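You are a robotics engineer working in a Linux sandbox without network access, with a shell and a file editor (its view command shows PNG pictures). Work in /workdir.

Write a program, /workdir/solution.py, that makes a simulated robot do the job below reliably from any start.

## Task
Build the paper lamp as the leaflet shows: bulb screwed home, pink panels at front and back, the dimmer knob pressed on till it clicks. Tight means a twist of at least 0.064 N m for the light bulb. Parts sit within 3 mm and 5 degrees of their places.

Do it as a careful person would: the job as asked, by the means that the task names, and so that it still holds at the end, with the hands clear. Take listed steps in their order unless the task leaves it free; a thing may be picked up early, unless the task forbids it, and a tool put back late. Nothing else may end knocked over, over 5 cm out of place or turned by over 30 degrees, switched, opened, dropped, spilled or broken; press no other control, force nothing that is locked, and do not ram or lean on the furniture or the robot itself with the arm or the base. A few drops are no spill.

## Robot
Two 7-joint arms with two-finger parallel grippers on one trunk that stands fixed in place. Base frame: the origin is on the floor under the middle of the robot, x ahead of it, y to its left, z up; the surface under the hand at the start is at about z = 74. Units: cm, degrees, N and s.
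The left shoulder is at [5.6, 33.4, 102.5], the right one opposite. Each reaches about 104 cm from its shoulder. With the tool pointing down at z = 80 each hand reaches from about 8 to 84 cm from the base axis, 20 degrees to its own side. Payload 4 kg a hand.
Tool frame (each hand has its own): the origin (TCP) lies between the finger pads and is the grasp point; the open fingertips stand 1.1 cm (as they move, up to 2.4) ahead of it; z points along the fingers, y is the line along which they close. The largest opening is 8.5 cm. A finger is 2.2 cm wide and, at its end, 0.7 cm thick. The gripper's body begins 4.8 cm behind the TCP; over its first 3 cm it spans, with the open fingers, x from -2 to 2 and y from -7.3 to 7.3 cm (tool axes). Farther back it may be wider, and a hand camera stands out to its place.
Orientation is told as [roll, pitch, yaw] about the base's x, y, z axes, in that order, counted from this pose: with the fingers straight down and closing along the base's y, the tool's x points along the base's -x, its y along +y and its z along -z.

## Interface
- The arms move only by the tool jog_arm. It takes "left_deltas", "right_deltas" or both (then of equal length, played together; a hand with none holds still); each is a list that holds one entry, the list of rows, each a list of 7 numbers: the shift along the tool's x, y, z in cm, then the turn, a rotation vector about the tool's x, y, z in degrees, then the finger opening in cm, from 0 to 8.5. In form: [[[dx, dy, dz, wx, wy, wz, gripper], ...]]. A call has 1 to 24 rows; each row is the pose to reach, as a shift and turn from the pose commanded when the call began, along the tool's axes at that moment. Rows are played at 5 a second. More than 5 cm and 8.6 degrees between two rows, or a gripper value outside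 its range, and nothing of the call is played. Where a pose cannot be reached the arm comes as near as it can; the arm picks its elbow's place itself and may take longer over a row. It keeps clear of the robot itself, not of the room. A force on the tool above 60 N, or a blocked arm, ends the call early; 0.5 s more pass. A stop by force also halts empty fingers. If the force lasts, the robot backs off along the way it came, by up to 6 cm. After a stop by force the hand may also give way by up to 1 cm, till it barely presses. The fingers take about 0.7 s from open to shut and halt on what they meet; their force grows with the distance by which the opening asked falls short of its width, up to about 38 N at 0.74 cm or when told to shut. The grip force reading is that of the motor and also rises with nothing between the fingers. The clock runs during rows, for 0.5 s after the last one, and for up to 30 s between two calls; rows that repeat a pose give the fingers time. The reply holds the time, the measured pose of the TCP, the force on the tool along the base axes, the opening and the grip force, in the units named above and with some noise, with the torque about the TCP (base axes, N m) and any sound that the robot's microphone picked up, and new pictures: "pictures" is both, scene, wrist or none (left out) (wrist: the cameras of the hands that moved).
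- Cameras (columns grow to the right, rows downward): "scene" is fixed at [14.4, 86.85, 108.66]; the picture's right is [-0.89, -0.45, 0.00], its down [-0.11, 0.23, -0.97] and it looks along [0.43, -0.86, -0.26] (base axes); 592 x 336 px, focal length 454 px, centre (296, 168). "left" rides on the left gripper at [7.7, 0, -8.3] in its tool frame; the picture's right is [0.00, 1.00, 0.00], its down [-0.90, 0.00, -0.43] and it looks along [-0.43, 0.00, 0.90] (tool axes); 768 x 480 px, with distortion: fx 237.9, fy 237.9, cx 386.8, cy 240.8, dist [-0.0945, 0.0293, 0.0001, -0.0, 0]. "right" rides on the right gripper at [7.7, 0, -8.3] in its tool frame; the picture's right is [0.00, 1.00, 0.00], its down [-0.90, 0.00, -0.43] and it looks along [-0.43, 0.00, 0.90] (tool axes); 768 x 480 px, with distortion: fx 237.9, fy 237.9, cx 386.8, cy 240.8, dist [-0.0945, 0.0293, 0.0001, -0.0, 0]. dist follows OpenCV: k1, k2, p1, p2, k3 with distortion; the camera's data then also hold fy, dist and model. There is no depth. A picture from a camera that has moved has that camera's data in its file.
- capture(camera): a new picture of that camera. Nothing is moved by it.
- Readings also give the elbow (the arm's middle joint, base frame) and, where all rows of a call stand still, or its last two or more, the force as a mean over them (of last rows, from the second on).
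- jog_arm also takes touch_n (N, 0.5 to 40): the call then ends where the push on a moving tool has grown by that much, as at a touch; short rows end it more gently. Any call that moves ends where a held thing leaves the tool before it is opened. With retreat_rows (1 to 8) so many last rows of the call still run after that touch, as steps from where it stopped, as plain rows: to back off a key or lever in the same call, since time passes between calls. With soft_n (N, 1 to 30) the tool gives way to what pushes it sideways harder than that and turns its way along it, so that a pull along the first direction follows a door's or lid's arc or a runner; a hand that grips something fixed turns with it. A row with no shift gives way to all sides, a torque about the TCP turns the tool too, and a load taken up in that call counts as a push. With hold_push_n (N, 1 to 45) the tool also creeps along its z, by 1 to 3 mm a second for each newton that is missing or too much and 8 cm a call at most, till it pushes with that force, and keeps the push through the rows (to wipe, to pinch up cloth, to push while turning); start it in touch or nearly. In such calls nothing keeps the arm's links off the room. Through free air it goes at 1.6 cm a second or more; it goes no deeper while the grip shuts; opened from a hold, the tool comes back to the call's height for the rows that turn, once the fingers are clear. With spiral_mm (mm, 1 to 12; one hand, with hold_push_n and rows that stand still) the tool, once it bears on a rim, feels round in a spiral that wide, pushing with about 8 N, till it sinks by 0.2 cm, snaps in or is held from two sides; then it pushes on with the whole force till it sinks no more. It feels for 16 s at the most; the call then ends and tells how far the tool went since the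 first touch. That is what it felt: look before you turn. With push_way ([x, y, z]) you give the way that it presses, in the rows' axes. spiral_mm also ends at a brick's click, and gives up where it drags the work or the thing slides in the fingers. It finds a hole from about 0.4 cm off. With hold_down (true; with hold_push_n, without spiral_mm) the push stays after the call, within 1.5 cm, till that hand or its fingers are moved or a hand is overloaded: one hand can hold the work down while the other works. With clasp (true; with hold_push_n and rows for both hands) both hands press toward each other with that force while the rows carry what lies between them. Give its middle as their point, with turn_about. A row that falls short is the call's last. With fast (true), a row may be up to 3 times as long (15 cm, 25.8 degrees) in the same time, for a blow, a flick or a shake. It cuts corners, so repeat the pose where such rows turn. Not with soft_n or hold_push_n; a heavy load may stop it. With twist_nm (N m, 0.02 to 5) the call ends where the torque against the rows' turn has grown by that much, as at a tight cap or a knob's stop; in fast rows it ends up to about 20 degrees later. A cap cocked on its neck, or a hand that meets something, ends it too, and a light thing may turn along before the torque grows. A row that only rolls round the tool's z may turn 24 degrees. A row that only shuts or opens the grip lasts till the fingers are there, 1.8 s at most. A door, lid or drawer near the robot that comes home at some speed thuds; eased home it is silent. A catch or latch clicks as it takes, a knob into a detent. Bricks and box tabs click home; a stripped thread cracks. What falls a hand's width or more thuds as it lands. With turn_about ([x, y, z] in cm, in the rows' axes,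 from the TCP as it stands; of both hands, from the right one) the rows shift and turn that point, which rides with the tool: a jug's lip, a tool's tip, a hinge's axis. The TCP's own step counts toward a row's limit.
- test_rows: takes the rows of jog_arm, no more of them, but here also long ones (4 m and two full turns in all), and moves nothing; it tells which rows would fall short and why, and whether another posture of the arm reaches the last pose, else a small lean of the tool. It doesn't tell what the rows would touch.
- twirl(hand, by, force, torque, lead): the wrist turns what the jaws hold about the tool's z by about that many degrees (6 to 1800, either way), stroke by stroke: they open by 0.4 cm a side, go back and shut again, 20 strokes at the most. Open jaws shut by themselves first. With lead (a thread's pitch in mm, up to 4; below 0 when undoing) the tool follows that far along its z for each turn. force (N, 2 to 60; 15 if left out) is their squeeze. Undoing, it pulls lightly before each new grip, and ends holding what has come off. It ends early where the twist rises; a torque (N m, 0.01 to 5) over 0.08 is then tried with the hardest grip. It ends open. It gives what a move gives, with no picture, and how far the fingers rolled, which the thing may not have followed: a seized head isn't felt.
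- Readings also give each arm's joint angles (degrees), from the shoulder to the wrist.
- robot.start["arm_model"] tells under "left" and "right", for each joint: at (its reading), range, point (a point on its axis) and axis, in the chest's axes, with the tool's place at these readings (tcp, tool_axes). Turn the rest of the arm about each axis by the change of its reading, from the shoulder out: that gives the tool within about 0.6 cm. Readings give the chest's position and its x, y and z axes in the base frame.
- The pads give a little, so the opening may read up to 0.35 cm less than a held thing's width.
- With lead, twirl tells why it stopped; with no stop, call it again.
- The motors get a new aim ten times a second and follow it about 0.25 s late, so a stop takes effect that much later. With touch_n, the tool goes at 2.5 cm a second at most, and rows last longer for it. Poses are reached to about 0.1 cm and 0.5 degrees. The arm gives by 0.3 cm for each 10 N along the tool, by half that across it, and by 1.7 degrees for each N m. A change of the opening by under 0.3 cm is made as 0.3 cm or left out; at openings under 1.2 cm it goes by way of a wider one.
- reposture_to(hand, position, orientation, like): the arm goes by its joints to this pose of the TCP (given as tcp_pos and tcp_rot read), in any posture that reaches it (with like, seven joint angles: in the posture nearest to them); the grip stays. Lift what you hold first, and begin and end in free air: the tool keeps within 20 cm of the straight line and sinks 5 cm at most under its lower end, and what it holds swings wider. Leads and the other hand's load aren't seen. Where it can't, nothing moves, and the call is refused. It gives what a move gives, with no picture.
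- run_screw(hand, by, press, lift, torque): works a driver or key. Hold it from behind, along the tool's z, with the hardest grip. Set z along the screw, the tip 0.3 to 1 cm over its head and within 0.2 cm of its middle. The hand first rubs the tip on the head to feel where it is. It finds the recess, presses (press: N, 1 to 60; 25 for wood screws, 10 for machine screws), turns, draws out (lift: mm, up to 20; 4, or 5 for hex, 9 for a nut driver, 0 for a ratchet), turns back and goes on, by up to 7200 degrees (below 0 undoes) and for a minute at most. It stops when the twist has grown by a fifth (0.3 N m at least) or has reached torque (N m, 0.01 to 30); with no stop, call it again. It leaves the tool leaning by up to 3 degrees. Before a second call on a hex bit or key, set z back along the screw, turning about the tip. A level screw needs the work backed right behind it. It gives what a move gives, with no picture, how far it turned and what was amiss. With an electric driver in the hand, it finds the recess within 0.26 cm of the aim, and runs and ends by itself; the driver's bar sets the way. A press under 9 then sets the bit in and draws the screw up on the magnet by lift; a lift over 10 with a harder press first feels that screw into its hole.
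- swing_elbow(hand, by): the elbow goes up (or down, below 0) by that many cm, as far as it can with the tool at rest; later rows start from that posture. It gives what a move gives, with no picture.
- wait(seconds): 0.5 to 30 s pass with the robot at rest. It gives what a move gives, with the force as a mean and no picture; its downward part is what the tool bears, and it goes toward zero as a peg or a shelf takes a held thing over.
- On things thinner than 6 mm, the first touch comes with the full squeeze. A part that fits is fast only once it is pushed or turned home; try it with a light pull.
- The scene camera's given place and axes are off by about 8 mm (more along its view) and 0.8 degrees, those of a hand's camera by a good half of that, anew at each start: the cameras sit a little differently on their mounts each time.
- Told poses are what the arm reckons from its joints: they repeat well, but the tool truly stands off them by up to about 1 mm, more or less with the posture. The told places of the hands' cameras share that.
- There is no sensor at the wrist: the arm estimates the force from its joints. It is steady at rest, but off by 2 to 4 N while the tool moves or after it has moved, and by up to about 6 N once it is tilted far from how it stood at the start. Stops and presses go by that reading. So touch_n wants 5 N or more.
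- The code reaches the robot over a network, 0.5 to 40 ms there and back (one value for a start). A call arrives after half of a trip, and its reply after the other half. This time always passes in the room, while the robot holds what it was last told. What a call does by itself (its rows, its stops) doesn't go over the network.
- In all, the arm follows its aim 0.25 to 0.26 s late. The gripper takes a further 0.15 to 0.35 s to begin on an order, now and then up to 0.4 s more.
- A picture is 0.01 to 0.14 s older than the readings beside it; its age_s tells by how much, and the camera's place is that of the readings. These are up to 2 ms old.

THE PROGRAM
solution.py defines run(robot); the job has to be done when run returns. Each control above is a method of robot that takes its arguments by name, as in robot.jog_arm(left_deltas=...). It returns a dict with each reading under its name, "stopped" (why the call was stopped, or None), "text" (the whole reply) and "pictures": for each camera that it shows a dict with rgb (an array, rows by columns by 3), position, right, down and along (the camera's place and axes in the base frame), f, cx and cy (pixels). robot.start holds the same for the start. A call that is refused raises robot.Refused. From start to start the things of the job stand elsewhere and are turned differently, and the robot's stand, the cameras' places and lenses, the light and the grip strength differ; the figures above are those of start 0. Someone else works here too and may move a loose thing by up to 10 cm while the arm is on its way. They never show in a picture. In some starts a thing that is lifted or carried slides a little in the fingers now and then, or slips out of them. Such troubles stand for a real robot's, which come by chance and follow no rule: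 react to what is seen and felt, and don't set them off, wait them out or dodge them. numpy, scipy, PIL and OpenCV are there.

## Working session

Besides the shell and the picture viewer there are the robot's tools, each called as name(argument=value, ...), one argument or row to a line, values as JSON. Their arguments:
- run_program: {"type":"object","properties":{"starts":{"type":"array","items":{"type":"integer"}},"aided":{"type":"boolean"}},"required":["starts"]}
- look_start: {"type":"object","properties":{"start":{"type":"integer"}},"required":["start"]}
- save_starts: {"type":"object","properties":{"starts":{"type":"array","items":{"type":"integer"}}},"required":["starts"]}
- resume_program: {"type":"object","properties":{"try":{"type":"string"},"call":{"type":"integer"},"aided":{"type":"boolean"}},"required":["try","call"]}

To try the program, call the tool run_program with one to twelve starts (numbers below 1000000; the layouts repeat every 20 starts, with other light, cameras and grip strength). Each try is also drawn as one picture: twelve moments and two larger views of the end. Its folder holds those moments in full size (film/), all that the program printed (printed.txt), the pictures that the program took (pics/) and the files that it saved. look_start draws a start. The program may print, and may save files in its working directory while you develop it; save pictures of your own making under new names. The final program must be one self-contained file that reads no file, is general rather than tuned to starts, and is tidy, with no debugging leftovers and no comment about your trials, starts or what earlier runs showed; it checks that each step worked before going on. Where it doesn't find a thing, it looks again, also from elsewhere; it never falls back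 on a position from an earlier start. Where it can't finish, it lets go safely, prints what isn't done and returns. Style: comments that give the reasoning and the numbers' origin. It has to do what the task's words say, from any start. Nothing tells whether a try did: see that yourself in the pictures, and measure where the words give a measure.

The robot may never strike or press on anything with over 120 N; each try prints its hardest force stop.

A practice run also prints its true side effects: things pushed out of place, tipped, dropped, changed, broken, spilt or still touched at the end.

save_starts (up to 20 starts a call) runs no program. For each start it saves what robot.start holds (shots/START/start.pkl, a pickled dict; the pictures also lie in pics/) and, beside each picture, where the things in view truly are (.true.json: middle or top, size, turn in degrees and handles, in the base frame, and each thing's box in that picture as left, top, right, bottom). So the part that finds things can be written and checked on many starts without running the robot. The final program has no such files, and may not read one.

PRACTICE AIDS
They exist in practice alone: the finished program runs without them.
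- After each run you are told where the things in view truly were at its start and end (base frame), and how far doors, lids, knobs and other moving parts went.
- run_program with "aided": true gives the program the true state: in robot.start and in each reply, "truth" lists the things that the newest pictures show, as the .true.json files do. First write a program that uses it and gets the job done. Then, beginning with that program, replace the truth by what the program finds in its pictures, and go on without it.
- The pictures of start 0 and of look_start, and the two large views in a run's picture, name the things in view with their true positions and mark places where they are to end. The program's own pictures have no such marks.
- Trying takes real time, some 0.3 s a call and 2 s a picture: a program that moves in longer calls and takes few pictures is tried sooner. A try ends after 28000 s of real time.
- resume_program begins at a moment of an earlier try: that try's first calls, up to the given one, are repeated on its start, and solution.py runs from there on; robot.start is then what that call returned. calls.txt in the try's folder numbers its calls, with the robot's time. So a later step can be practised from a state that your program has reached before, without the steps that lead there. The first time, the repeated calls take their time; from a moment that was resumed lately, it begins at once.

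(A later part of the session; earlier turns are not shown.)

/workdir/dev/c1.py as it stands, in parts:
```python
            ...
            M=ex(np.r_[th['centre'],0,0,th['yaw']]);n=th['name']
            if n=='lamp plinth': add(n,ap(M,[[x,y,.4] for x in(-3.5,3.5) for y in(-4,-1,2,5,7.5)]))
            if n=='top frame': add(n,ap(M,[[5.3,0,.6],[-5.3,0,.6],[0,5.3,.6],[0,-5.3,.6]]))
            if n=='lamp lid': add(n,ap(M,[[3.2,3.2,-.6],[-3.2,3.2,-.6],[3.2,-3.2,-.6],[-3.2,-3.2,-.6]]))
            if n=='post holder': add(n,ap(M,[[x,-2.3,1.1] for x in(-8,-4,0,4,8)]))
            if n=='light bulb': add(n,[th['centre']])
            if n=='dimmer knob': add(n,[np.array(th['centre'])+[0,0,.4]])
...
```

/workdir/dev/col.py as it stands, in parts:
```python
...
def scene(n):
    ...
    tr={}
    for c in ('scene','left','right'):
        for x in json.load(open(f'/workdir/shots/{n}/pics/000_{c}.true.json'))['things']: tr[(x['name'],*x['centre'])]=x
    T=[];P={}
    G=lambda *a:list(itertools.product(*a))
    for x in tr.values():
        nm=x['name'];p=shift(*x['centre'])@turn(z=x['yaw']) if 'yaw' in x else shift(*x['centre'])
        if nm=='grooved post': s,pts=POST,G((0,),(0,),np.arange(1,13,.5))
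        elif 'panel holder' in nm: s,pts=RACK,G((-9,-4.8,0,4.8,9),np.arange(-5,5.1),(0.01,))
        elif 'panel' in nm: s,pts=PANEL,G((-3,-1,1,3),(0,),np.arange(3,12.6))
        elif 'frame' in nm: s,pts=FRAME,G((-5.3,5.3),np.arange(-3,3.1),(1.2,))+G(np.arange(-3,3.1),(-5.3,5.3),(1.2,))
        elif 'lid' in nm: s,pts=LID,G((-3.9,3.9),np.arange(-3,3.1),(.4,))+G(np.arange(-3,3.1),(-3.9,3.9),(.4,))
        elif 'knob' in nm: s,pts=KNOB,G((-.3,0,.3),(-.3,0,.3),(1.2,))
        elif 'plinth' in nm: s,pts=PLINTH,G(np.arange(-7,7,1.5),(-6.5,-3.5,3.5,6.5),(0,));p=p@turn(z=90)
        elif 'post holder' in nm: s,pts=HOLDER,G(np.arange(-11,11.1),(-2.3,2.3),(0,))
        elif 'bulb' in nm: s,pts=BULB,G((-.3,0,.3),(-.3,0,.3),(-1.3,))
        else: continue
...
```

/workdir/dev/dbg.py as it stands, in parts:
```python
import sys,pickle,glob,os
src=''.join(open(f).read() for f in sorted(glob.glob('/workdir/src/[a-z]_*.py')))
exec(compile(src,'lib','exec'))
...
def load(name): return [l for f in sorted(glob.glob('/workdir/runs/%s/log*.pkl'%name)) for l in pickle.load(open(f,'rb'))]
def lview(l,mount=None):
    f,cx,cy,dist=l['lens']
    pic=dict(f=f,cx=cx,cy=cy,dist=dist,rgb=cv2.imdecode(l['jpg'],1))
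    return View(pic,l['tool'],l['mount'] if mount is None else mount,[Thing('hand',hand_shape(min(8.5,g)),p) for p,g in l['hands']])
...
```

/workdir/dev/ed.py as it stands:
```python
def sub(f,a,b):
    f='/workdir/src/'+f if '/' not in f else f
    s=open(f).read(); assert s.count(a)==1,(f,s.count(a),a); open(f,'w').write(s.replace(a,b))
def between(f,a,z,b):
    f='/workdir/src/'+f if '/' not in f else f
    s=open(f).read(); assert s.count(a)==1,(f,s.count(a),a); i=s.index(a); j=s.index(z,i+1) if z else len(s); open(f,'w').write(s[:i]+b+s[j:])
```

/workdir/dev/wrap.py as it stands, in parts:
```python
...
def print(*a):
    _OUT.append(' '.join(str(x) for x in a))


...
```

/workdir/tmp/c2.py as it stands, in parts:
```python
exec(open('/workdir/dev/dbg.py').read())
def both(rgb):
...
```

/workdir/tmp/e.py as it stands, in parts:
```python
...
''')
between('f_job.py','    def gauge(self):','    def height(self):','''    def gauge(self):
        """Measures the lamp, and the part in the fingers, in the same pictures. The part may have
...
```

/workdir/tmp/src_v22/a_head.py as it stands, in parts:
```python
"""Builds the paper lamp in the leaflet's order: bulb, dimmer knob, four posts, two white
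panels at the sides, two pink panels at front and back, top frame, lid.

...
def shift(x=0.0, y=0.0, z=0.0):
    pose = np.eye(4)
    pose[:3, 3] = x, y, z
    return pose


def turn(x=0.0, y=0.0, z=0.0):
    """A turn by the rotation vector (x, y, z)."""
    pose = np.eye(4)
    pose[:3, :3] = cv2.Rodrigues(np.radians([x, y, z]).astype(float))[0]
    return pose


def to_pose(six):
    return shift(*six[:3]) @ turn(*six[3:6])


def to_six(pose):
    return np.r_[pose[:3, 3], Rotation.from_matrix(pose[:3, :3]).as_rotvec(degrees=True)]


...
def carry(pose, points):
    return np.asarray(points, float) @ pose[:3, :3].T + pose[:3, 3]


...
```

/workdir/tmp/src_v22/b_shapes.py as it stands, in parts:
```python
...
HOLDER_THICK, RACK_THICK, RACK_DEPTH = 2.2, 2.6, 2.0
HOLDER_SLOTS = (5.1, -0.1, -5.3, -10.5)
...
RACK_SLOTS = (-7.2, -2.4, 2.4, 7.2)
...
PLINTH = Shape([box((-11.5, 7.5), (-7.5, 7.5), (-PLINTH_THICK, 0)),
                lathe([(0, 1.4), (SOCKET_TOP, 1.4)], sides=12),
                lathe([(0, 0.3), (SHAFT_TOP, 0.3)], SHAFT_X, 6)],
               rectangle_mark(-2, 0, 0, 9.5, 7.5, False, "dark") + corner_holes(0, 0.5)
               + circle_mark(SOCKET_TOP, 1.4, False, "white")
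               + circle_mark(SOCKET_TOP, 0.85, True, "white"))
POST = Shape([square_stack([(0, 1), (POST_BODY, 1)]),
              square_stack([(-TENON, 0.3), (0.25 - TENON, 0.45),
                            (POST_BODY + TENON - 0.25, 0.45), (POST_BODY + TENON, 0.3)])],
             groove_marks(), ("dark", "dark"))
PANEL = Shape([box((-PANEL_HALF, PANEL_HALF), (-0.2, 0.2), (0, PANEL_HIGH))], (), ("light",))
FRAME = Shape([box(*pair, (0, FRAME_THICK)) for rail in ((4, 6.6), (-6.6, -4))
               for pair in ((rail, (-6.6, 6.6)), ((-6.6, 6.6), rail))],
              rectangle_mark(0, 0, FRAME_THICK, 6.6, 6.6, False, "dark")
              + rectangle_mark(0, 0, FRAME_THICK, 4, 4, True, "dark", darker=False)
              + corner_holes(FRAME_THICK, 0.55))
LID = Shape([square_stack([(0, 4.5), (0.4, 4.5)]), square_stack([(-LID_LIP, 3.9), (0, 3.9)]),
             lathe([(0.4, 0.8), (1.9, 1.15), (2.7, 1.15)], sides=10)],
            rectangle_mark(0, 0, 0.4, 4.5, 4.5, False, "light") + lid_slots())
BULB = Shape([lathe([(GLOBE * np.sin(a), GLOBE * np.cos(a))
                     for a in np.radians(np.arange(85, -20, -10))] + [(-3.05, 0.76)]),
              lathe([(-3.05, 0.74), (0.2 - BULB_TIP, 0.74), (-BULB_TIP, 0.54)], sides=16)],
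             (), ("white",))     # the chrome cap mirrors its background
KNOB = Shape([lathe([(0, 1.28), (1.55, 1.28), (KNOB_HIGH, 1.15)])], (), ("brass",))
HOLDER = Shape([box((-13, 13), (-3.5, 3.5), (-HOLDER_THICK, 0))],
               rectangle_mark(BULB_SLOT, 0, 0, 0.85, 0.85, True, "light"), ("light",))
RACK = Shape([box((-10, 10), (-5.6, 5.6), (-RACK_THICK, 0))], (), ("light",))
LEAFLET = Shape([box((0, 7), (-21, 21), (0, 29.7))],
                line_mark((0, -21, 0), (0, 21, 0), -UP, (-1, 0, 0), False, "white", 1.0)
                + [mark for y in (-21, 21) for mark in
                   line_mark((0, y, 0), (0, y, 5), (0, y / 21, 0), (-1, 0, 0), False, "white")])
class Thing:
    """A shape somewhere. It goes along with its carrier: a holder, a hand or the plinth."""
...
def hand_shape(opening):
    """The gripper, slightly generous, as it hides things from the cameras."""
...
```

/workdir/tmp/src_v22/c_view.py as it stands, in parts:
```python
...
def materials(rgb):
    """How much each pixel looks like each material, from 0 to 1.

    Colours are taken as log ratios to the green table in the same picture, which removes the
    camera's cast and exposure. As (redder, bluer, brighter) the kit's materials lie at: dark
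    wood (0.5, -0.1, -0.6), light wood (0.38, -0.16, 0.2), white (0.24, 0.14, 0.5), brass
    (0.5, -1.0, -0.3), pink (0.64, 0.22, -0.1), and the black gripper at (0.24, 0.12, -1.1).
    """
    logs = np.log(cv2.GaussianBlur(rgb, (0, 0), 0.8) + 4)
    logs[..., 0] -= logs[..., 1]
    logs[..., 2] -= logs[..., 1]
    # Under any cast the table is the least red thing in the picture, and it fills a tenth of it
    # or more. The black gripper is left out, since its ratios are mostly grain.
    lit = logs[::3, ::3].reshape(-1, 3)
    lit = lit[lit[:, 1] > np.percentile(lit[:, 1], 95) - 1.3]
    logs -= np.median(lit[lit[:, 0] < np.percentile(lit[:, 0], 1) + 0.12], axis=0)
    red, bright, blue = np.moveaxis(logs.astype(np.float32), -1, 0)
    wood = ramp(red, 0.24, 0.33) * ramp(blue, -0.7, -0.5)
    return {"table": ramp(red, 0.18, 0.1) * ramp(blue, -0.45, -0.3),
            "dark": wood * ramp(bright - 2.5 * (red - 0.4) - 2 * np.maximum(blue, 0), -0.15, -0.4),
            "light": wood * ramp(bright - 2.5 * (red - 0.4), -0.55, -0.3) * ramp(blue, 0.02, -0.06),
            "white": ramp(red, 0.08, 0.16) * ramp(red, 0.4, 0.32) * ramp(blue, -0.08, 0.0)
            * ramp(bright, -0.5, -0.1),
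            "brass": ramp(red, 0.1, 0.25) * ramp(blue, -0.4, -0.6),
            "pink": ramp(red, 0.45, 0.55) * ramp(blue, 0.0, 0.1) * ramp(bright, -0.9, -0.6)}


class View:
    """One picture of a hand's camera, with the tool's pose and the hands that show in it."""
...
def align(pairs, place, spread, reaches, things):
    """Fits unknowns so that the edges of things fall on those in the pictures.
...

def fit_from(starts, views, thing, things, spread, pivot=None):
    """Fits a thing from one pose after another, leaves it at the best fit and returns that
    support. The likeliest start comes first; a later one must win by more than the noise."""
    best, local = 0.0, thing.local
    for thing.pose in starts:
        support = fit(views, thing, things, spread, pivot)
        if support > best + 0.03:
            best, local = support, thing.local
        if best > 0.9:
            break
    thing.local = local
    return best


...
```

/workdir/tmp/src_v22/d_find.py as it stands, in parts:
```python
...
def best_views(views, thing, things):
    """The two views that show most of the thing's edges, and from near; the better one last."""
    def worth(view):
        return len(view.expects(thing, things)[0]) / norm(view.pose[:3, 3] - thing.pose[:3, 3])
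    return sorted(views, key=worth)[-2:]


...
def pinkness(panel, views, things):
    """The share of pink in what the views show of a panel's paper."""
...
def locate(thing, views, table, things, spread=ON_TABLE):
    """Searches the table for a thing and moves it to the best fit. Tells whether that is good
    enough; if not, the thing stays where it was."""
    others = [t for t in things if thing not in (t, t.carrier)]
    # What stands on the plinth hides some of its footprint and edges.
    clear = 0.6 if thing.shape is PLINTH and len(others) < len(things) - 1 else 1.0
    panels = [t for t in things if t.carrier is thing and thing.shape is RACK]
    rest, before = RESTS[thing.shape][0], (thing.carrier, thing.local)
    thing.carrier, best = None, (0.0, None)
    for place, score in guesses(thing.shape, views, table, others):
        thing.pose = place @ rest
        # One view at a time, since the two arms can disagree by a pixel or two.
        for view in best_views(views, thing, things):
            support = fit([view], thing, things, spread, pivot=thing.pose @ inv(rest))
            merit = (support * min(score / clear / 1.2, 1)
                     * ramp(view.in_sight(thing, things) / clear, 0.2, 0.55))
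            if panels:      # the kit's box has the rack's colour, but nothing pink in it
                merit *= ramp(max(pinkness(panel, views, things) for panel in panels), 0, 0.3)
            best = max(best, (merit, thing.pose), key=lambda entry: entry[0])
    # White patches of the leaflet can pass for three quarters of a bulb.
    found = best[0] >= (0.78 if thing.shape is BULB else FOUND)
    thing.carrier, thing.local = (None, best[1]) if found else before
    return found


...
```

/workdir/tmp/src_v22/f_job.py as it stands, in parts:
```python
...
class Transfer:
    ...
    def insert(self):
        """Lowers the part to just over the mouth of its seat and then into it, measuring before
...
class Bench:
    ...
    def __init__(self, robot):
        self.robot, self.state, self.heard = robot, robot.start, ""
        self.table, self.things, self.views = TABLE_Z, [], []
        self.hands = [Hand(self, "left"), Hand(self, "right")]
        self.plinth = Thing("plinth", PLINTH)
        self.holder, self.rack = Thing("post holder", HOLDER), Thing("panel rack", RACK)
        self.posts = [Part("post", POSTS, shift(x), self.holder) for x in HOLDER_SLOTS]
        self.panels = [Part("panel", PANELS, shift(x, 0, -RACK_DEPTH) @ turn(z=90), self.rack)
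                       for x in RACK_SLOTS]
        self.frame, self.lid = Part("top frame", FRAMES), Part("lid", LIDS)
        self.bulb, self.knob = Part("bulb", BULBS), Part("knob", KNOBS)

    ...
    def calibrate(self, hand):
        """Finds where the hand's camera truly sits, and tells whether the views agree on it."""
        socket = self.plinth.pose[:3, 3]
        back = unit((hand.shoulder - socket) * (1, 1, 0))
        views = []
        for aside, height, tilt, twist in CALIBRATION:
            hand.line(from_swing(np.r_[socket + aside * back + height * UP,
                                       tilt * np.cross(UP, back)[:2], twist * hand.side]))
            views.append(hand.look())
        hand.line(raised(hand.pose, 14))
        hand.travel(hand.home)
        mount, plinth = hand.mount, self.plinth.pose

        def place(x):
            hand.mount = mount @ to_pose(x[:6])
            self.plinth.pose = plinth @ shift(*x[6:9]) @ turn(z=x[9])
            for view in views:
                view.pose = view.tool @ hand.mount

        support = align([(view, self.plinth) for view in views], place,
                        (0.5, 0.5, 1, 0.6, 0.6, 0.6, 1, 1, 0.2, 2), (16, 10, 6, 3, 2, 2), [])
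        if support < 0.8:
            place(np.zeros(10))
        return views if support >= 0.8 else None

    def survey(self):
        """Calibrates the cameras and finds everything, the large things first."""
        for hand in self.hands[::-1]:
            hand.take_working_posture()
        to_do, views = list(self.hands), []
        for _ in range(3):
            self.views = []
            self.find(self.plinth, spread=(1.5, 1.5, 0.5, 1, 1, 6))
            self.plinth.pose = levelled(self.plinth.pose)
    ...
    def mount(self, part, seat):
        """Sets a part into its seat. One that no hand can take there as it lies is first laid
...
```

```bash
cd /workdir && cat dev/ed.py; cat > dev/ev.py <<'E'
# offline check of the survey on logged runs: ev.py SRC [glob]
import sys
SRC=sys.argv[1]
exec(open('/workdir/dev/dbg.py').read().replace('/workdir/src/','/workdir/%s/'%SRC))
import time
cv2.setNumThreads(1)
GAIN=float(os.environ.get('GAIN',1))
def lv(l,mount=None):
    f,cx,cy,dist=l['lens']
    pic=dict(f=f,cx=cx,cy=cy,dist=dist,rgb=np.clip(cv2.imdecode(l['jpg'],1)*GAIN,0,255))
    return View(pic,l['tool'],l['mount'] if mount is None else mount,[Thing('hand',hand_shape(min(8.5,g)),p) for p,g in l['hands']])
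for f in sorted(glob.glob('/workdir/runs/%s/log00.pkl'%(sys.argv[2] if len(sys.argv)>2 else '*'))):
    L=pickle.load(open(f,'rb'));name=f.split('/')[3]
    t0=time.process_time()
    views=[lv(l) for l in L[:2]]
    t=Thing('plinth',PLINTH);ok=locate(t,views,74.,[t],(1.5,1.5,.5,1,1,6))
    s=max(align([(v,t)],lambda x:None,[1],(2,),[t]) for v in views) if ok else 0
    out='%-14s plinth %d %.2f %s %.1fs |'%(name,ok,s,to_six(t.pose).round(1) if ok else '',time.process_time()-t0)
    # the first look from a lookout after the calibration
    k=[i for i in range(6,len(L)-3) if L[i-1]['arm']=='right' and L[i-1]['tool'][2,3]<90 and L[i]['tool'][2,3]>103]
    if k and 'P' not in os.environ:
        k=k[0];M={l['arm']:l['mount'] for l in L[k:k+2]}
        j=max(i for i in range(k) if L[i]['arm']=='left' and L[i]['tool'][2,3]<90)
        views=[lv(l,M[l['arm']]) for l in [L[j-1],L[k-2]]+L[k:k+4]]
        tr={x['name']:np.array(x['centre']) for l in L[:k+4] for x in l['truth'] or ()}
        things=[]
        for nm,shape,key in (('plinth',PLINTH,'lamp plinth'),('leaflet',LEAFLET,None),('holder',HOLDER,'post holder'),('rack',RACK,'panel holder'),('frame',FRAME,'top frame'),('lid',LID,'lamp lid'),('bulb',BULB,'light bulb'),('knob',KNOB,'dimmer knob')):
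            t=Thing(nm,shape);r=[]
            if shape is HOLDER:
                r=[Thing('post',POST,shift(x),t) for x in HOLDER_SLOTS]
                for p in r: p.stands_true=True
            if shape is RACK: r=[Thing('panel',PANEL,shift(x,0,-RACK_DEPTH)@turn(z=90),t) for x in RACK_SLOTS]
            if shape is BULB and key in tr and tr[key][2]>77: out+=' bulb stands';continue
            ok=locate(t,views,74.,things+[t]+r)
            if ok: things+=[t]+r
            if key:
                e=norm((carry(t.pose,shape.middle)-tr[key])[:2]) if ok and key in tr else -1
                s=max(align([(v,t)],lambda x:None,[1],(2,),things) for v in best_views(views,t,things)) if ok else 0
                out+=' %s %s'%(nm[:2],'%.1f/%.2f'%(e,s) if ok else 'MISSED')
                if shape is RACK and ok: out+=str(np.sort([pinkness(p,views,things) for p in r])[1:3])
    print(out,'%.0fs'%(time.process_time()-t0),flush=True)
E
python - <<'E'
import sys;sys.path.insert(0,'/workdir/dev')
p='/workdir/src/c_view.py';s=open(p).read()
s=s.replace('''    red, bright, blue = np.moveaxis(logs.astype(np.float32), -1, 0)
''','''    red, bright, blue = np.moveaxis(logs.astype(np.float32), -1, 0)
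    # Where the red is burnt out, its ratio is too low; what is still yellowish there is wood.
    burnt = (smooth[..., 0] > 245) & (red < 0.38)
    yellowish = (smooth[burnt, 2] < 240) & (red[burnt] - blue[burnt] > 0.17)
    red[burnt], blue[burnt] = np.where(yellowish, 0.38, 0.24), np.where(yellowish, -0.16, 0.14)
''').replace('''    logs = np.log(cv2.GaussianBlur(rgb, (0, 0), 0.8) + 4)
''','''    smooth = cv2.GaussianBlur(rgb, (0, 0), 0.8)
    logs = np.log(smooth + 4)
''')
open(p,'w').write(s)
p='/workdir/src/d_find.py';s=open(p).read()
old=s[s.index('        thing.pose = place @ rest\n        # One view'):s.index('            merit = (support')]
new='''        thing.pose = place @ rest
        # One view at a time, since the two arms can disagree by a pixel or two. A fit can be
        # caught by the thing's lower edges instead of its upper ones, so it has several starts.
        starts = [place @ shift(*spread[0] * np.array(aside)) @ rest
                  for aside in ((0, 0), (1, 0), (-1, 0), (0, 1), (0, -1))]
        for view in best_views(views, thing, things):
            support = fit_from(starts, [view], thing, things, spread, pivot=place)
'''
s=s.replace(old,new)
s=s.replace('''            best = max(best, (merit, thing.pose), key=lambda entry: entry[0])
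''','''            best = max(best, (merit, thing.pose), key=lambda entry: entry[0])
        if best[0] > 0.95:
            break
''')
open(p,'w').write(s)
E
(P=1 python dev/ev.py tmp/src_v22 > tmp/ev_old.txt 2>&1 &) ; P=1 timeout 560 python dev/ev.py src > tmp/ev_new.txt 2>&1; paste <(sed -e 's/  */ /g' tmp/ev_old.txt) <(sed -e 's/  */ /g' tmp/ev_new.txt | cut -d' ' -f3-)
```

```text
def sub(f,a,b):
    f='/workdir/src/'+f if '/' not in f else f
    s=open(f).read(); assert s.count(a)==1,(f,s.count(a),a); open(f,'w').write(s.replace(a,b))
def between(f,a,z,b):
    f='/workdir/src/'+f if '/' not in f else f
    s=open(f).read(); assert s.count(a)==1,(f,s.count(a),a); i=s.index(a); j=s.index(z,i+1) if z else len(s); open(f,'w').write(s[:i]+b+s[j:])
024_start161 plinth 1 0.97 [48. -4.5 76.3 0.3 0.1 0.5] 0.9s | 1s	1 0.97 [48. -4.5 76.3 0.3 0.1 0.5] 0.5s | 1s
024_start164 plinth 1 0.97 [52.5 -5.4 76.2 -0.1 0.4 -0.3] 0.8s | 1s	1 0.96 [52. -5.2 76.3 0.4 0.1 -0.9] 0.5s | 1s
024_start168 plinth 1 0.93 [47.3 0.3 77. 0.3 -0.2 0.2] 0.8s | 1s	1 0.93 [47.3 0.3 77. 0.3 -0.2 0.2] 1.6s | 2s
024_start175 plinth 1 0.97 [47.8 0.4 76.8 0.7 -0.3 -0.1] 0.9s | 1s	1 0.97 [47.8 0.4 76.8 0.7 -0.3 -0.1] 0.7s | 1s
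024_start176 plinth 1 0.94 [53.2 0.6 76.5 0.6 -0.3 0.1] 0.8s | 1s	1 0.96 [53.2 0.6 76.4 0.5 -0.3 0.1] 0.6s | 1s
024_start177 plinth 1 0.96 [52.6 -9.7 76.7 0.5 0. 0.5] 0.7s | 1s	1 0.98 [ 52.9 -11.3 75.6 -0.8 0.4 0.3] 0.5s | 1s
024_start178 plinth 1 0.98 [57.6 -0.5 76.6 -0.5 0.1 -0.2] 0.8s | 1s	1 0.98 [57.5 -0.4 76.6 -0.4 0.2 -0.2] 0.5s | 1s
024_start180 plinth 1 0.95 [57.9 -5.5 76.8 -0.2 -0.1 -0.1] 0.7s | 1s	1 0.99 [57.9 -5.2 76.5 0.2 0.2 0.1] 1.6s | 2s
024_start182 plinth 1 0.95 [47.2 -5.3 78.1 0. 0.1 -0.1] 0.7s | 1s	1 0.95 [47.2 -5.3 78.1 0. 0.1 -0.1] 1.5s | 2s
024_start183 plinth 1 0.96 [ 53.3 -10.1 76.2 -0.3 -0.3 0.2] 0.8s | 1s	1 0.96 [ 53.3 -10.1 76.2 -0.3 -0.3 0.2] 0.5s | 0s
024_start185 plinth 1 0.93 [53. -9.6 77.5 0.3 -0.5 0.2] 0.8s | 1s	1 0.96 [53.4 -9.6 76. -0.3 -0.1 0.2] 0.5s | 1s
024_start187 plinth 1 0.97 [52.9 -1. 76.3 -0.5 0.1 0.1] 0.8s | 1s	1 0.98 [52.9 -0.9 76.2 -0.4 0.1 0.1] 0.7s | 1s
025_start161 plinth 1 0.96 [48. -4.5 76.3 0.4 0.1 0.5] 0.9s | 1s	1 0.96 [48. -4.5 76.3 0.4 0.1 0.5] 0.5s | 1s
025_start168 plinth 1 0.92 [47.4 0.3 77. 0.3 -0.1 0.2] 0.9s | 1s	1 0.93 [48.5 -0.2 75.1 -0.3 0.1 0.2] 1.5s | 1s
025_start177 plinth 1 0.96 [52.6 -9.7 76.7 0.5 0. 0.5] 0.8s | 1s	1 0.99 [ 52.9 -11.3 75.5 -0.8 0.3 0.2] 0.5s | 1s
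026_start200 plinth 1 0.97 [57.1 -5.6 76.8 -0.2 0. -0.5] 0.8s | 1s	1 0.98 [57.1 -5.6 76.8 -0.2 0. -0.5] 0.6s | 1s
026_start201 plinth 1 0.96 [46.5 -5.3 77.1 -0.6 0.2 0.3] 0.9s | 1s	1 0.96 [46.5 -5.4 77.2 -0.6 0.2 0.3] 0.7s | 1s
026_start204 plinth 1 0.94 [52.9 -5.2 76.5 0.3 0.2 0.3] 0.8s | 1s	1 0.97 [54.2 -5.3 75.9 -0.3 0.1 -0.7] 0.6s | 1s
026_start205 plinth 1 0.97 [52.8 -9.5 76.9 0.4 -0.2 0.2] 0.8s | 1s	1 0.97 [52.8 -9.5 76.9 0.4 -0.2 0.2] 0.6s | 1s
026_start207 plinth 1 0.98 [52.5 -0.9 76.3 -0.3 0.5 0. ] 0.7s | 1s	1 0.98 [52.5 -0.8 76.3 -0.2 0.4 -0. ] 0.6s | 1s
026_start208 plinth 1 0.96 [46.9 -0.2 76.3 -0.5 0.2 0. ] 0.9s | 1s	1 0.96 [46.9 -0.2 76.3 -0.5 0.2 0. ] 0.6s | 1s
026_start211 plinth 1 0.73 [ 56.9 -11.3 78. -2.3 -1.4 -1.5] 0.8s | 1s	1 0.97 [ 58. -10.5 76.8 -0.1 -0.5 -0.5] 0.5s | 1s
026_start212 plinth 1 0.99 [52.6 -5.4 77. 0.2 -0.1 -0.1] 0.8s | 1s	1 0.99 [52.6 -5.4 77. 0.2 -0.1 -0.1] 0.6s | 1s
026_start214 plinth 1 0.94 [57.5 0.1 77.4 -0.3 0. 0.3] 0.9s | 1s	1 0.94 [57.5 0.1 77.4 -0.2 0. 0.3] 1.5s | 2s
026_start216 plinth 1 0.97 [53.1 0.8 75.9 0.3 -0. 0.2] 0.8s | 1s	1 0.97 [53.1 0.8 75.9 0.3 -0. 0.2] 0.5s | 1s
026_start217 plinth 1 0.98 [ 52.3 -10.8 76.3 -0.5 0.5 0.5] 0.7s | 1s	1 0.98 [ 52.3 -10.8 76.3 -0.5 0.4 0.5] 0.8s | 1s
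026_start218 plinth 1 0.79 [56.5 -1.7 77. -2.1 -0.6 -1.4] 0.7s | 1s	1 0.98 [57.5 -0.7 76. -0.6 0.3 -0.4] 0.7s | 1s
027_start220 plinth 1 0.79 [56.1 -6.4 77.2 -2. -0.4 -0.4] 0.8s | 1s	1 0.94 [57.7 -4.4 77.1 0.3 0. -0. ] 1.5s | 2s
027_start222 plinth 1 0.98 [47.4 -4.7 76.5 0.8 -0.1 0.3] 0.8s | 1s	1 0.98 [47.4 -4.7 76.5 0.8 -0.1 0.3] 0.5s | 0s
027_start223 plinth 1 0.93 [ 52.7 -10.1 77.1 0.2 -0. 0.2] 0.8s | 1s	1 0.96 [ 53.2 -10.5 76.6 -0.1 -0.1 -0.6] 1.5s | 2s
027_start226 plinth 1 0.96 [ 47.9 -14.8 76.5 0.6 -0.4 -0.5] 0.8s | 1s	1 0.96 [ 47.9 -14.8 76.5 0.6 -0.4 -0.5] 0.5s | 1s
027_start229 plinth 1 0.95 [47.4 0.1 77.6 0. -0.4 0.4] 0.8s | 1s	1 0.95 [47.4 0.1 77.6 0. -0.4 0.4] 0.5s | 1s
027_start230 plinth 1 1.00 [52.5 -0.2 76.3 0.3 -0.3 -0.6] 0.7s | 1s	1 1.00 [52.5 -0.2 76.3 0.3 -0.3 -0.6] 0.5s | 1s
027_start231 plinth 1 0.92 [ 57.2 -10.4 76.8 -0.2 0.1 -0.3] 0.8s | 1s	1 0.99 [58. -9.8 76.5 -0.2 0.1 -0.1] 0.6s | 1s
027_start233 plinth 1 0.97 [52.9 -5.2 76.5 -0.3 0.2 0.6] 0.8s | 1s	1 0.97 [52.8 -4.7 76. 0.1 0.1 -0.2] 0.5s | 0s
027_start234 plinth 1 0.99 [59. -0.4 76.3 0. -0. -0.4] 0.7s | 1s	1 0.99 [59. -0.4 76.3 0. -0. -0.4] 0.5s | 1s
027_start235 plinth 1 0.97 [47.7 0.3 76.5 0.9 0.5 0. ] 0.8s | 1s	1 0.97 [47.7 0.3 76.5 0.9 0.5 0. ] 0.6s | 1s
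027_start238 plinth 1 0.99 [58.2 -0.9 77.7 0.1 0. -0.9] 0.9s | 1s	1 0.99 [58.2 -0.9 77.7 0.1 0. -0.9] 0.5s | 1s
027_start239 plinth 1 0.96 [47.6 -4.5 77.3 0.1 -0.2 0.4] 0.8s | 1s	1 0.96 [47.6 -4.5 77.3 0.1 -0.2 0.4] 0.7s | 1s
036_start222 plinth 1 0.98 [47.3 -4.6 76.6 0.9 -0.1 0.3] 0.9s | 1s	1 0.98 [47.3 -4.6 76.6 0.9 -0.1 0.3] 0.6s | 1s
036_start5002 plinth 1 0.96 [47.2 -5.1 76.5 -0.8 0.1 0.1] 0.8s | 1s	1 0.96 [47.1 -5.1 76.5 -0.8 0.1 0.1] 0.7s | 1s
036_start5029 plinth 1 0.98 [47.6 0. 77.3 0.2 -0.2 -0. ] 0.9s | 1s	1 0.98 [47.6 0. 77.3 0.2 -0.2 -0. ] 0.6s | 1s
036_start5037 plinth 1 0.97 [ 53. -10.1 78.2 0.5 -0.6 -0.5] 0.8s | 1s	1 0.97 [ 53. -10.1 78.2 0.5 -0.6 -0.5] 0.5s | 1s
036_start5048 plinth 1 0.91 [46.9 -0. 76.8 -0.5 0.2 0.3] 0.8s | 1s	1 0.92 [47.1 0.6 76.7 0.8 -0. -0.3] 1.5s | 1s
036_start5071 plinth 1 0.73 [ 57. -11.6 77.5 -2.6 -1.6 -1.2] 0.8s | 1s	1 0.95 [ 58. -10.9 76.5 -0.8 -0.6 -0.1] 0.6s | 1s
036_start5079 plinth 1 0.98 [47.2 -3.9 74.3 1.1 0.7 0.1] 0.7s | 1s	1 0.98 [47.2 -3.9 74.3 1.1 0.7 0.1] 1.6s | 2s
036_start5121 plinth 1 0.99 [47.2 -4.9 77.4 0.1 -0.2 0.2] 0.9s | 1s	1 0.99 [47.2 -4.9 77.4 0.1 -0.2 0.2] 0.7s | 1s
036_start5124 plinth 1 0.72 [ 52.2 -5.6 77.1 -0.1 0.2 -89.8] 0.8s | 1s	1 0.97 [51.6 -5.2 77.1 -0.1 -0. 0.4] 1.7s | 2s
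036_start5142 plinth 1 0.94 [48.2 -3.6 75.2 1.4 0.5 0.2] 0.8s | 1s	1 0.94 [48.2 -3.6 75.2 1.4 0.5 0.2] 1.6s | 2s
036_start5151 plinth 1 0.70 [ 57.1 -10.9 77.3 -0.1 -0.4 -89.8] 0.8s | 1s	1 0.99 [ 57.7 -10.3 76.6 -0.2 -0.3 -0.2] 1.7s | 2s
036_start5152 plinth 1 0.97 [52.6 -5.7 77.8 -0.9 0.2 0.3] 0.8s | 1s	1 0.97 [52.6 -5.7 77.8 -0.9 0.2 0.3] 1.6s | 2s
```

```bash
cd /workdir && python - <<'E'
import sys;sys.path.insert(0,'/workdir/dev')
from ed import *
sub('d_find.py','''        # One view at a time, since the two arms can disagree by a pixel or two. A fit can be
        # caught by the thing's lower edges instead of its upper ones, so it has several starts.
        starts = [place @ shift(*spread[0] * np.array(aside)) @ rest
                  for aside in ((0, 0), (1, 0), (-1, 0), (0, 1), (0, -1))]
''','''        starts = [start @ rest for start in starts_about(place, spread[0])]
        # One view at a time, since the two arms can disagree by a pixel or two.
''')
sub('c_view.py','''def fit_from(starts''','''def starts_about(pose, distance):
    """The pose and four beside it: a fit can be caught by a thing's lower edges for its upper."""
    return [pose] + [pose @ shift(*distance * way) for way in (*np.eye(2), *-np.eye(2))]


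def fit_from(starts''')
between('f_job.py','''        mount, plinth = hand.mount, self.plinth.pose
''','''    def survey(self):''','''        mount, plinth = hand.mount, self.plinth.pose

        def place(start, x):
            hand.mount = mount @ to_pose(x[:6])
            self.plinth.pose = start @ shift(*x[6:9]) @ turn(z=x[9])
            for view in views:
                view.pose = view.tool @ hand.mount

        pairs = [(view, self.plinth) for view in views]
        spread = 0.5, 0.5, 1, 0.6, 0.6, 0.6, 1, 1, 0.2, 2
        # The true fit has a support of over 0.9, one with an edge astray of under 0.8.
        for start in starts_about(plinth, 1.2):
            if align(pairs, functools.partial(place, start), spread, (16, 10, 6, 3, 2, 2), []) > 0.85:
                return views
        place(plinth, np.zeros(10))
        return None

''')
sub('f_job.py','''        """Finds where the hand's camera truly sits, and tells whether the views agree on it."""''','''        """Finds where the hand's camera truly sits. Gives the views if they agree on it."""''')
sub('f_job.py','''        spread = 0.5, 0.5, 1, 0.6, 0.6, 0.6, 1, 1, 0.2, 2
''','''        spread, reaches = (0.5, 0.5, 1, 0.6, 0.6, 0.6, 1, 1, 0.2, 2), (16, 10, 6, 3, 2, 2)
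''')
sub('f_job.py','spread, (16, 10, 6, 3, 2, 2), []) > 0.85','spread, reaches, []) > 0.85')
E
cat > dev/evc.py <<'E'
exec(open('/workdir/dev/dbg.py').read())
cv2.setNumThreads(1)
rng=np.random.default_rng(0)
for f in sorted(glob.glob('/workdir/runs/0[23][67]*/log00.pkl')):
    L=pickle.load(open(f,'rb'));name=f.split('/')[3]
    tr={x['name']:np.array(x['centre']) for l in L[:6] for x in l['truth'] or ()}
    views=[lview(l) for l in L[2:6]];mount=L[2]['mount'];pl=Thing('p',PLINTH)
    def place(start,x):
        global M
        M=mount@to_pose(x[:6]);pl.pose=start@shift(*x[6:9])@turn(z=x[9])
        for v in views: v.pose=v.tool@M
    true=shift(*(tr['lamp plinth'][:2]+(2,0)),76.6)
    out=[]
    for r in (0,1,1,1.5,1.5,1.5,2,2,2,2.5,2.5):
        st=true@shift(*r*turn(z=rng.uniform(0,360))[:2,0])
        s=align([(v,pl) for v in views],functools.partial(place,st),(0.5, 0.5, 1, 0.6, 0.6, 0.6, 1, 1, 0.2, 2), (16, 10, 6, 3, 2, 2),[])
        if not r: M0=M
        out.append('%.2f/%.2f'%(s,norm((M-M0)[:3,3])))
    print(name,*out,flush=True)
E
(python dev/evc.py > tmp/evc.txt 2>&1 &) ; timeout 575 python dev/ev.py src '0[23][67]*' > tmp/ev_new.txt 2>&1; cat tmp/evc.txt; sed -e 's/  */ /g' -e 's/plinth.*|//' tmp/ev_new.txt
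```

```text
026_start200 0.98/0.00 0.98/0.00 0.95/0.03 0.44/2.32 0.98/0.00 0.79/0.72 0.98/0.00 0.73/0.84 0.34/1.04 0.18/1.07 0.24/2.45
026_start201 0.97/0.00 0.97/0.00 0.97/0.00 0.77/0.60 0.97/0.00 0.82/0.08 0.43/2.25 0.78/0.51 0.63/1.08 0.18/2.27 0.10/2.61
026_start204 0.99/0.00 0.99/0.00 0.99/0.00 0.98/0.00 0.99/0.00 0.99/0.00 0.98/0.00 0.99/0.00 0.98/0.00 0.38/3.11 0.16/1.95
026_start205 0.99/0.00 0.99/0.00 0.99/0.00 0.99/0.00 0.99/0.00 0.99/0.00 0.99/0.00 0.99/0.00 0.99/0.00 0.99/0.01 0.75/0.73
026_start207 0.97/0.00 0.97/0.00 0.97/0.00 0.97/0.00 0.40/1.21 0.29/2.00 0.19/2.06 0.12/2.32 0.17/2.62 0.28/0.05 0.20/0.03
026_start208 0.97/0.00 0.97/0.00 0.97/0.00 0.97/0.00 0.97/0.00 0.97/0.00 0.96/0.01 0.33/0.88 0.40/2.27 0.14/2.08 0.29/1.80
026_start211 0.98/0.00 0.98/0.00 0.98/0.00 0.98/0.00 0.98/0.00 0.98/0.00 0.98/0.00 0.98/0.00 0.98/0.00 0.32/1.95 0.97/0.01
026_start212 0.98/0.00 0.98/0.00 0.98/0.00 0.98/0.00 0.98/0.00 0.98/0.00 0.98/0.00 0.98/0.00 0.98/0.00 0.22/0.08 0.13/2.00
026_start214 0.97/0.00 0.97/0.00 0.97/0.00 0.78/0.10 0.97/0.00 0.66/0.06 0.25/2.37 0.23/2.57 0.21/2.86 0.11/2.79 0.16/1.77
026_start216 0.95/0.00 0.95/0.00 0.94/0.00 0.94/0.02 0.94/0.00 0.94/0.00 0.95/0.01 0.94/0.00 0.24/1.01 0.31/0.03 0.29/1.91
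026_start217 0.98/0.00 0.98/0.00 0.98/0.00 0.98/0.00 0.98/0.00 0.98/0.00 0.98/0.00 0.98/0.00 0.98/0.00 0.18/2.22 0.28/1.93
026_start218 0.98/0.00 0.98/0.00 0.98/0.00 0.98/0.00 0.98/0.00 0.98/0.00 0.26/1.32 0.98/0.00 0.98/0.01 0.41/1.66 0.32/2.69
027_start220 0.96/0.00 0.96/0.00 0.96/0.00 0.96/0.00 0.21/2.28 0.78/0.27 0.13/2.89 0.96/0.00 0.53/1.81 0.28/2.43 0.10/2.90
027_start222 0.97/0.00 0.97/0.00 0.97/0.00 0.97/0.00 0.97/0.00 0.97/0.00 0.97/0.00 0.97/0.00 0.97/0.00 0.28/0.07 0.97/0.00
027_start223 0.98/0.00 0.98/0.00 0.98/0.00 0.98/0.00 0.98/0.00 0.98/0.00 0.98/0.00 0.98/0.00 0.98/0.00 0.29/0.31 0.21/0.11
027_start226 0.97/0.00 0.97/0.00 0.97/0.00 0.97/0.00 0.97/0.00 0.97/0.00 0.97/0.00 0.97/0.00 0.97/0.00 0.27/1.20 0.21/1.45
027_start229 0.97/0.00 0.96/0.00 0.97/0.00 0.89/0.03 0.79/0.40 0.78/0.53 0.21/3.19 0.83/0.16 0.66/1.08 0.10/2.67 0.11/2.20
027_start230 0.97/0.00 0.97/0.00 0.97/0.00 0.97/0.00 0.97/0.00 0.97/0.00 0.71/0.23 0.63/1.35 0.97/0.00 0.29/0.09 0.22/0.09
027_start231 0.99/0.00 0.99/0.00 0.99/0.00 0.79/0.57 0.99/0.00 0.82/0.31 0.45/1.95 0.83/0.67 0.42/2.42 0.22/0.82 0.29/0.58
027_start233 0.98/0.00 0.98/0.00 0.98/0.00 0.98/0.00 0.98/0.00 0.98/0.00 0.98/0.00 0.88/0.04 0.98/0.00 0.29/0.21 0.34/1.03
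027_start234 0.96/0.00 0.96/0.00 0.96/0.00 0.96/0.00 0.69/1.39 0.59/1.08 0.83/0.34 0.49/1.59 0.33/2.85 0.07/0.59 0.27/1.99
027_start235 0.96/0.00 0.96/0.00 0.96/0.00 0.96/0.00 0.96/0.00 0.96/0.00 0.52/1.72 0.61/2.04 0.22/2.23 0.13/1.08 0.26/0.60
027_start238 0.98/0.00 0.98/0.00 0.98/0.00 0.98/0.00 0.98/0.00 0.98/0.00 0.23/1.12 0.95/0.02 0.98/0.00 0.21/0.05 0.30/0.92
027_start239 0.97/0.00 0.97/0.00 0.97/0.00 0.97/0.00 0.62/0.12 0.97/0.00 0.97/0.00 0.73/0.59 0.97/0.00 0.28/2.09 0.21/1.37
036_start222 0.98/0.00 0.98/0.00 0.98/0.00 0.98/0.00 0.98/0.00 0.98/0.00 0.98/0.00 0.98/0.00 0.98/0.00 0.98/0.00 0.95/0.01
036_start5002 0.97/0.00 0.97/0.00 0.97/0.00 0.97/0.00 0.97/0.00 0.97/0.00 0.97/0.00 0.97/0.00 0.28/1.46 0.29/1.41 0.97/0.00
036_start5029 0.97/0.00 0.97/0.00 0.97/0.00 0.97/0.00 0.97/0.00 0.97/0.00 0.97/0.00 0.97/0.00 0.97/0.00 0.45/0.64 0.18/2.08
036_start5037 0.98/0.00 0.98/0.00 0.98/0.00 0.98/0.00 0.98/0.00 0.98/0.00 0.98/0.00 0.98/0.00 0.98/0.00 0.39/1.10 0.22/0.05
036_start5048 0.97/0.00 0.97/0.00 0.97/0.00 0.97/0.00 0.70/0.82 0.97/0.00 0.46/1.80 0.21/1.92 0.32/1.37 0.21/0.21 0.12/2.77
036_start5071 0.98/0.00 0.98/0.00 0.98/0.00 0.98/0.00 0.98/0.00 0.98/0.00 0.28/1.32 0.34/1.88 0.98/0.00 0.11/1.93 0.12/1.38
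036_start5079 0.97/0.00 0.97/0.00 0.97/0.00 0.38/2.21 0.24/1.99 0.63/2.36 0.17/2.48 0.17/2.27 0.13/2.04 0.17/2.03 0.14/1.59
036_start5121 0.98/0.00 0.98/0.00 0.98/0.00 0.98/0.00 0.98/0.00 0.98/0.00 0.98/0.00 0.98/0.00 0.99/0.00 0.29/0.13 0.13/3.23
036_start5124 0.99/0.00 0.99/0.00 0.99/0.00 0.67/1.01 0.99/0.00 0.91/0.05 0.31/0.96 0.31/1.38 0.34/1.52 0.20/0.87 0.26/0.83
036_start5142 0.97/0.00 0.97/0.00 0.97/0.00 0.97/0.00 0.97/0.00 0.97/0.00 0.97/0.00 0.97/0.00 0.97/0.00 0.20/0.25 0.11/0.93
036_start5151 0.99/0.00 0.99/0.00 0.37/2.49 0.89/0.02 0.99/0.00 0.99/0.00 0.25/1.88 0.16/2.45 0.25/2.92 0.12/2.73 0.17/3.33
036_start5152 0.98/0.00 0.98/0.00 0.98/0.00 0.98/0.00 0.98/0.00 0.98/0.00 0.98/0.00 0.98/0.00 0.31/2.78 0.20/2.30 0.27/1.57
026_start200  pl 0.0/0.99 ho 0.2/0.93 ra 0.2/1.00[0. 0.66] fr 0.3/0.98 li 0.1/1.00 bu 0.1/1.00 kn 0.1/0.97 14s
026_start201  pl 0.1/0.99 ho 0.1/0.92 ra 0.1/0.98[0. 0.36] fr 0.1/0.95 li 0.1/1.00 bu 0.2/1.00 kn 0.2/0.92 16s
026_start204  pl 0.1/0.99 ho 0.0/1.00 ra 0.1/0.99[0. 0.55] fr 0.1/0.97 li 0.0/1.00 bu 0.1/1.00 kn 0.1/0.97 15s
026_start205  pl 0.0/0.98 ho 0.2/0.68 ra 0.1/0.97[0. 0.82] fr 0.1/0.99 li 0.1/0.99 bulb stands kn 0.1/0.92 13s
026_start207  pl 0.1/1.00 ho 0.1/0.91 ra 0.0/0.97[0. 0.] fr 0.2/1.00 li 0.1/1.00 bu 0.3/1.00 kn 0.6/1.00 15s
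026_start208  pl 0.1/0.99 ho 0.1/1.00 ra 0.1/1.00[0. 0.76] fr 0.1/0.97 li 0.1/1.00 bu 0.1/1.00 kn 0.0/0.95 14s
026_start211  pl 0.1/0.98 ho 0.1/1.00 ra 0.1/0.98[0. 0.89] fr 0.1/0.99 li 0.1/1.00 bu 0.0/1.00 kn 0.1/0.92 14s
026_start212  pl 0.1/0.99 ho 0.2/0.86 ra 0.1/0.95[0. 0.81] fr 0.1/0.99 li 0.0/0.99 bu 0.0/0.97 kn 0.5/0.97 15s
026_start214  pl 0.1/0.99 ho 0.0/1.00 ra 0.0/1.00[0. 0.36] fr 0.3/0.98 li 0.0/1.00 bu 0.0/1.00 kn 0.4/0.58 14s
026_start216  pl 0.1/0.96 ho 0.0/0.95 ra 0.1/0.99[0. 0.75] fr 0.1/1.00 li 0.1/1.00 bu 0.1/1.00 kn 0.2/1.00 14s
026_start217  pl 0.1/0.99 ho 0.1/0.94 ra 0.1/0.95[0. 0.79] fr 0.2/0.98 li 0.1/1.00 bu 0.1/1.00 kn 0.1/0.95 15s
026_start218  pl 0.1/0.99 ho 0.0/0.99 ra 0.2/0.98[0. 0.96] fr 0.0/0.94 li 0.0/1.00 bu 0.1/1.00 kn 0.4/1.00 14s
027_start220  pl 0.1/0.99 ho 0.1/0.97 ra 0.1/0.98[0. 0.72] fr 0.1/0.98 li 0.1/1.00 bu 0.1/1.00 kn 0.1/1.00 15s
027_start222  pl 0.0/0.99 ho 0.4/0.98 ra 0.1/0.99[0. 0.46] fr 0.2/0.99 li 0.1/0.99 bu 0.2/1.00 kn 0.1/0.95 14s
027_start223  pl 0.1/0.98 ho 0.1/0.80 ra 0.2/1.00[0. 0.47] fr 0.6/0.96 li 0.1/1.00 bulb stands kn 0.2/0.95 14s
027_start226  pl 0.0/0.98 ho 0.1/0.90 ra 0.0/0.99[0. 0.76] fr 0.2/0.97 li 0.1/1.00 bu 0.1/0.97 kn 0.1/0.84 14s
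027_start229  pl 0.1/0.98 ho 0.2/0.99 ra 0.1/0.98[0. 0.71] fr 0.1/1.00 li 0.1/1.00 bu 0.1/1.00 kn 0.2/0.93 13s
027_start230  pl 0.0/0.99 ho 0.1/0.99 ra 0.0/1.00[0. 0.72] fr 0.1/1.00 li 0.2/1.00 bu 0.2/1.00 kn 0.0/0.97 14s
027_start231  pl 0.1/0.99 ho 0.1/0.99 ra 0.2/0.99[0. 0.7] fr 0.1/1.00 li 0.1/1.00 bu 0.1/1.00 kn 0.1/0.45 13s
027_start233  pl 0.0/1.00 ho 0.1/0.94 ra 0.1/0.98[0. 0.74] fr 0.1/0.99 li 0.0/1.00 bu 0.1/0.97 kn 0.1/0.95 13s
027_start234  pl 0.0/1.00 ho 0.0/0.99 ra 0.1/1.00[0. 0.42] fr 0.1/0.98 li 0.0/1.00 bu 0.0/1.00 kn 0.1/0.97 13s
027_start235  pl 0.1/0.99 ho 0.2/1.00 ra 0.1/0.98[0. 0.56] fr 0.2/1.00 li 0.1/1.00 bu 0.1/0.98 kn 0.7/1.00 13s
027_start238  pl 0.1/0.98 ho 0.1/0.95 ra 0.0/0.95[0. 0.54] fr 0.1/0.95 li 0.1/1.00 bu 0.1/1.00 kn 0.4/1.00 13s
027_start239  pl 0.1/0.99 ho 0.2/1.00 ra 0.1/0.98[0. 0.44] fr 0.2/0.99 li 0.1/1.00 bu 0.1/0.91 kn 0.2/1.00 14s
036_start222  pl 0.1/0.99 ho 0.2/0.98 ra 0.1/1.00[0. 0.44] fr 0.1/1.00 li 0.1/1.00 bu 0.1/1.00 kn 0.0/0.91 13s
036_start5002  pl 0.1/0.99 ho 0.1/0.98 ra 0.1/1.00[0. 0.59] fr 0.1/0.98 li 0.1/0.99 bu 0.1/0.97 kn 0.3/0.92 13s
036_start5029  pl 0.0/0.99 ho 0.1/1.00 ra 0.1/1.00[0. 0.75] fr 0.2/0.98 li 0.1/1.00 bu 0.0/1.00 kn 0.1/0.93 12s
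036_start5037  pl 0.1/0.99 ho 0.1/0.93 ra 0.0/0.97[0. 0.7] fr 0.3/0.99 li 0.0/1.00 bu 0.1/1.00 kn 0.1/0.92 13s
036_start5048  pl 0.1/0.97 ho 0.1/0.99 ra 0.1/1.00[0. 0.78] fr 0.1/0.93 li 0.1/1.00 bu 0.1/1.00 kn 0.2/0.95 14s
036_start5071  pl 0.1/0.98 ho 0.1/1.00 ra 0.1/0.99[0. 0.86] fr 0.0/1.00 li 0.1/1.00 bu 0.1/0.96 kn 0.4/0.97 12s
036_start5079  pl 0.0/0.98 ho 0.1/0.99 ra 0.2/0.99[0. 0.48] fr 0.3/0.99 li 0.1/1.00 bu 0.2/0.97 kn 0.2/0.93 13s
036_start5121  pl 0.0/0.99 ho 0.2/0.89 ra 0.0/1.00[0. 0.33] fr 0.1/1.00 li 0.1/1.00 bu 0.2/1.00 kn 0.0/0.84 12s
036_start5124  1s
036_start5142  pl 0.1/0.98 ho 0.3/0.99 ra 0.1/1.00[0. 0.57] fr 0.2/0.98 li 0.1/0.99 bu 0.2/1.00 kn 0.1/0.89 13s
036_start5151  pl 0.0/1.00 ho 0.1/0.98 ra 0.0/0.99[0. 0.85] fr 0.0/1.00 li 0.1/1.00 bu 0.0/1.00 kn 0.2/1.00 11s
036_start5152  pl 0.0/1.00 ho 0.3/0.83 ra 0.1/0.86[0. 0.78] fr 0.1/0.98 li 0.1/0.99 bu 0.1/0.98 kn 0.4/1.00 14s
```

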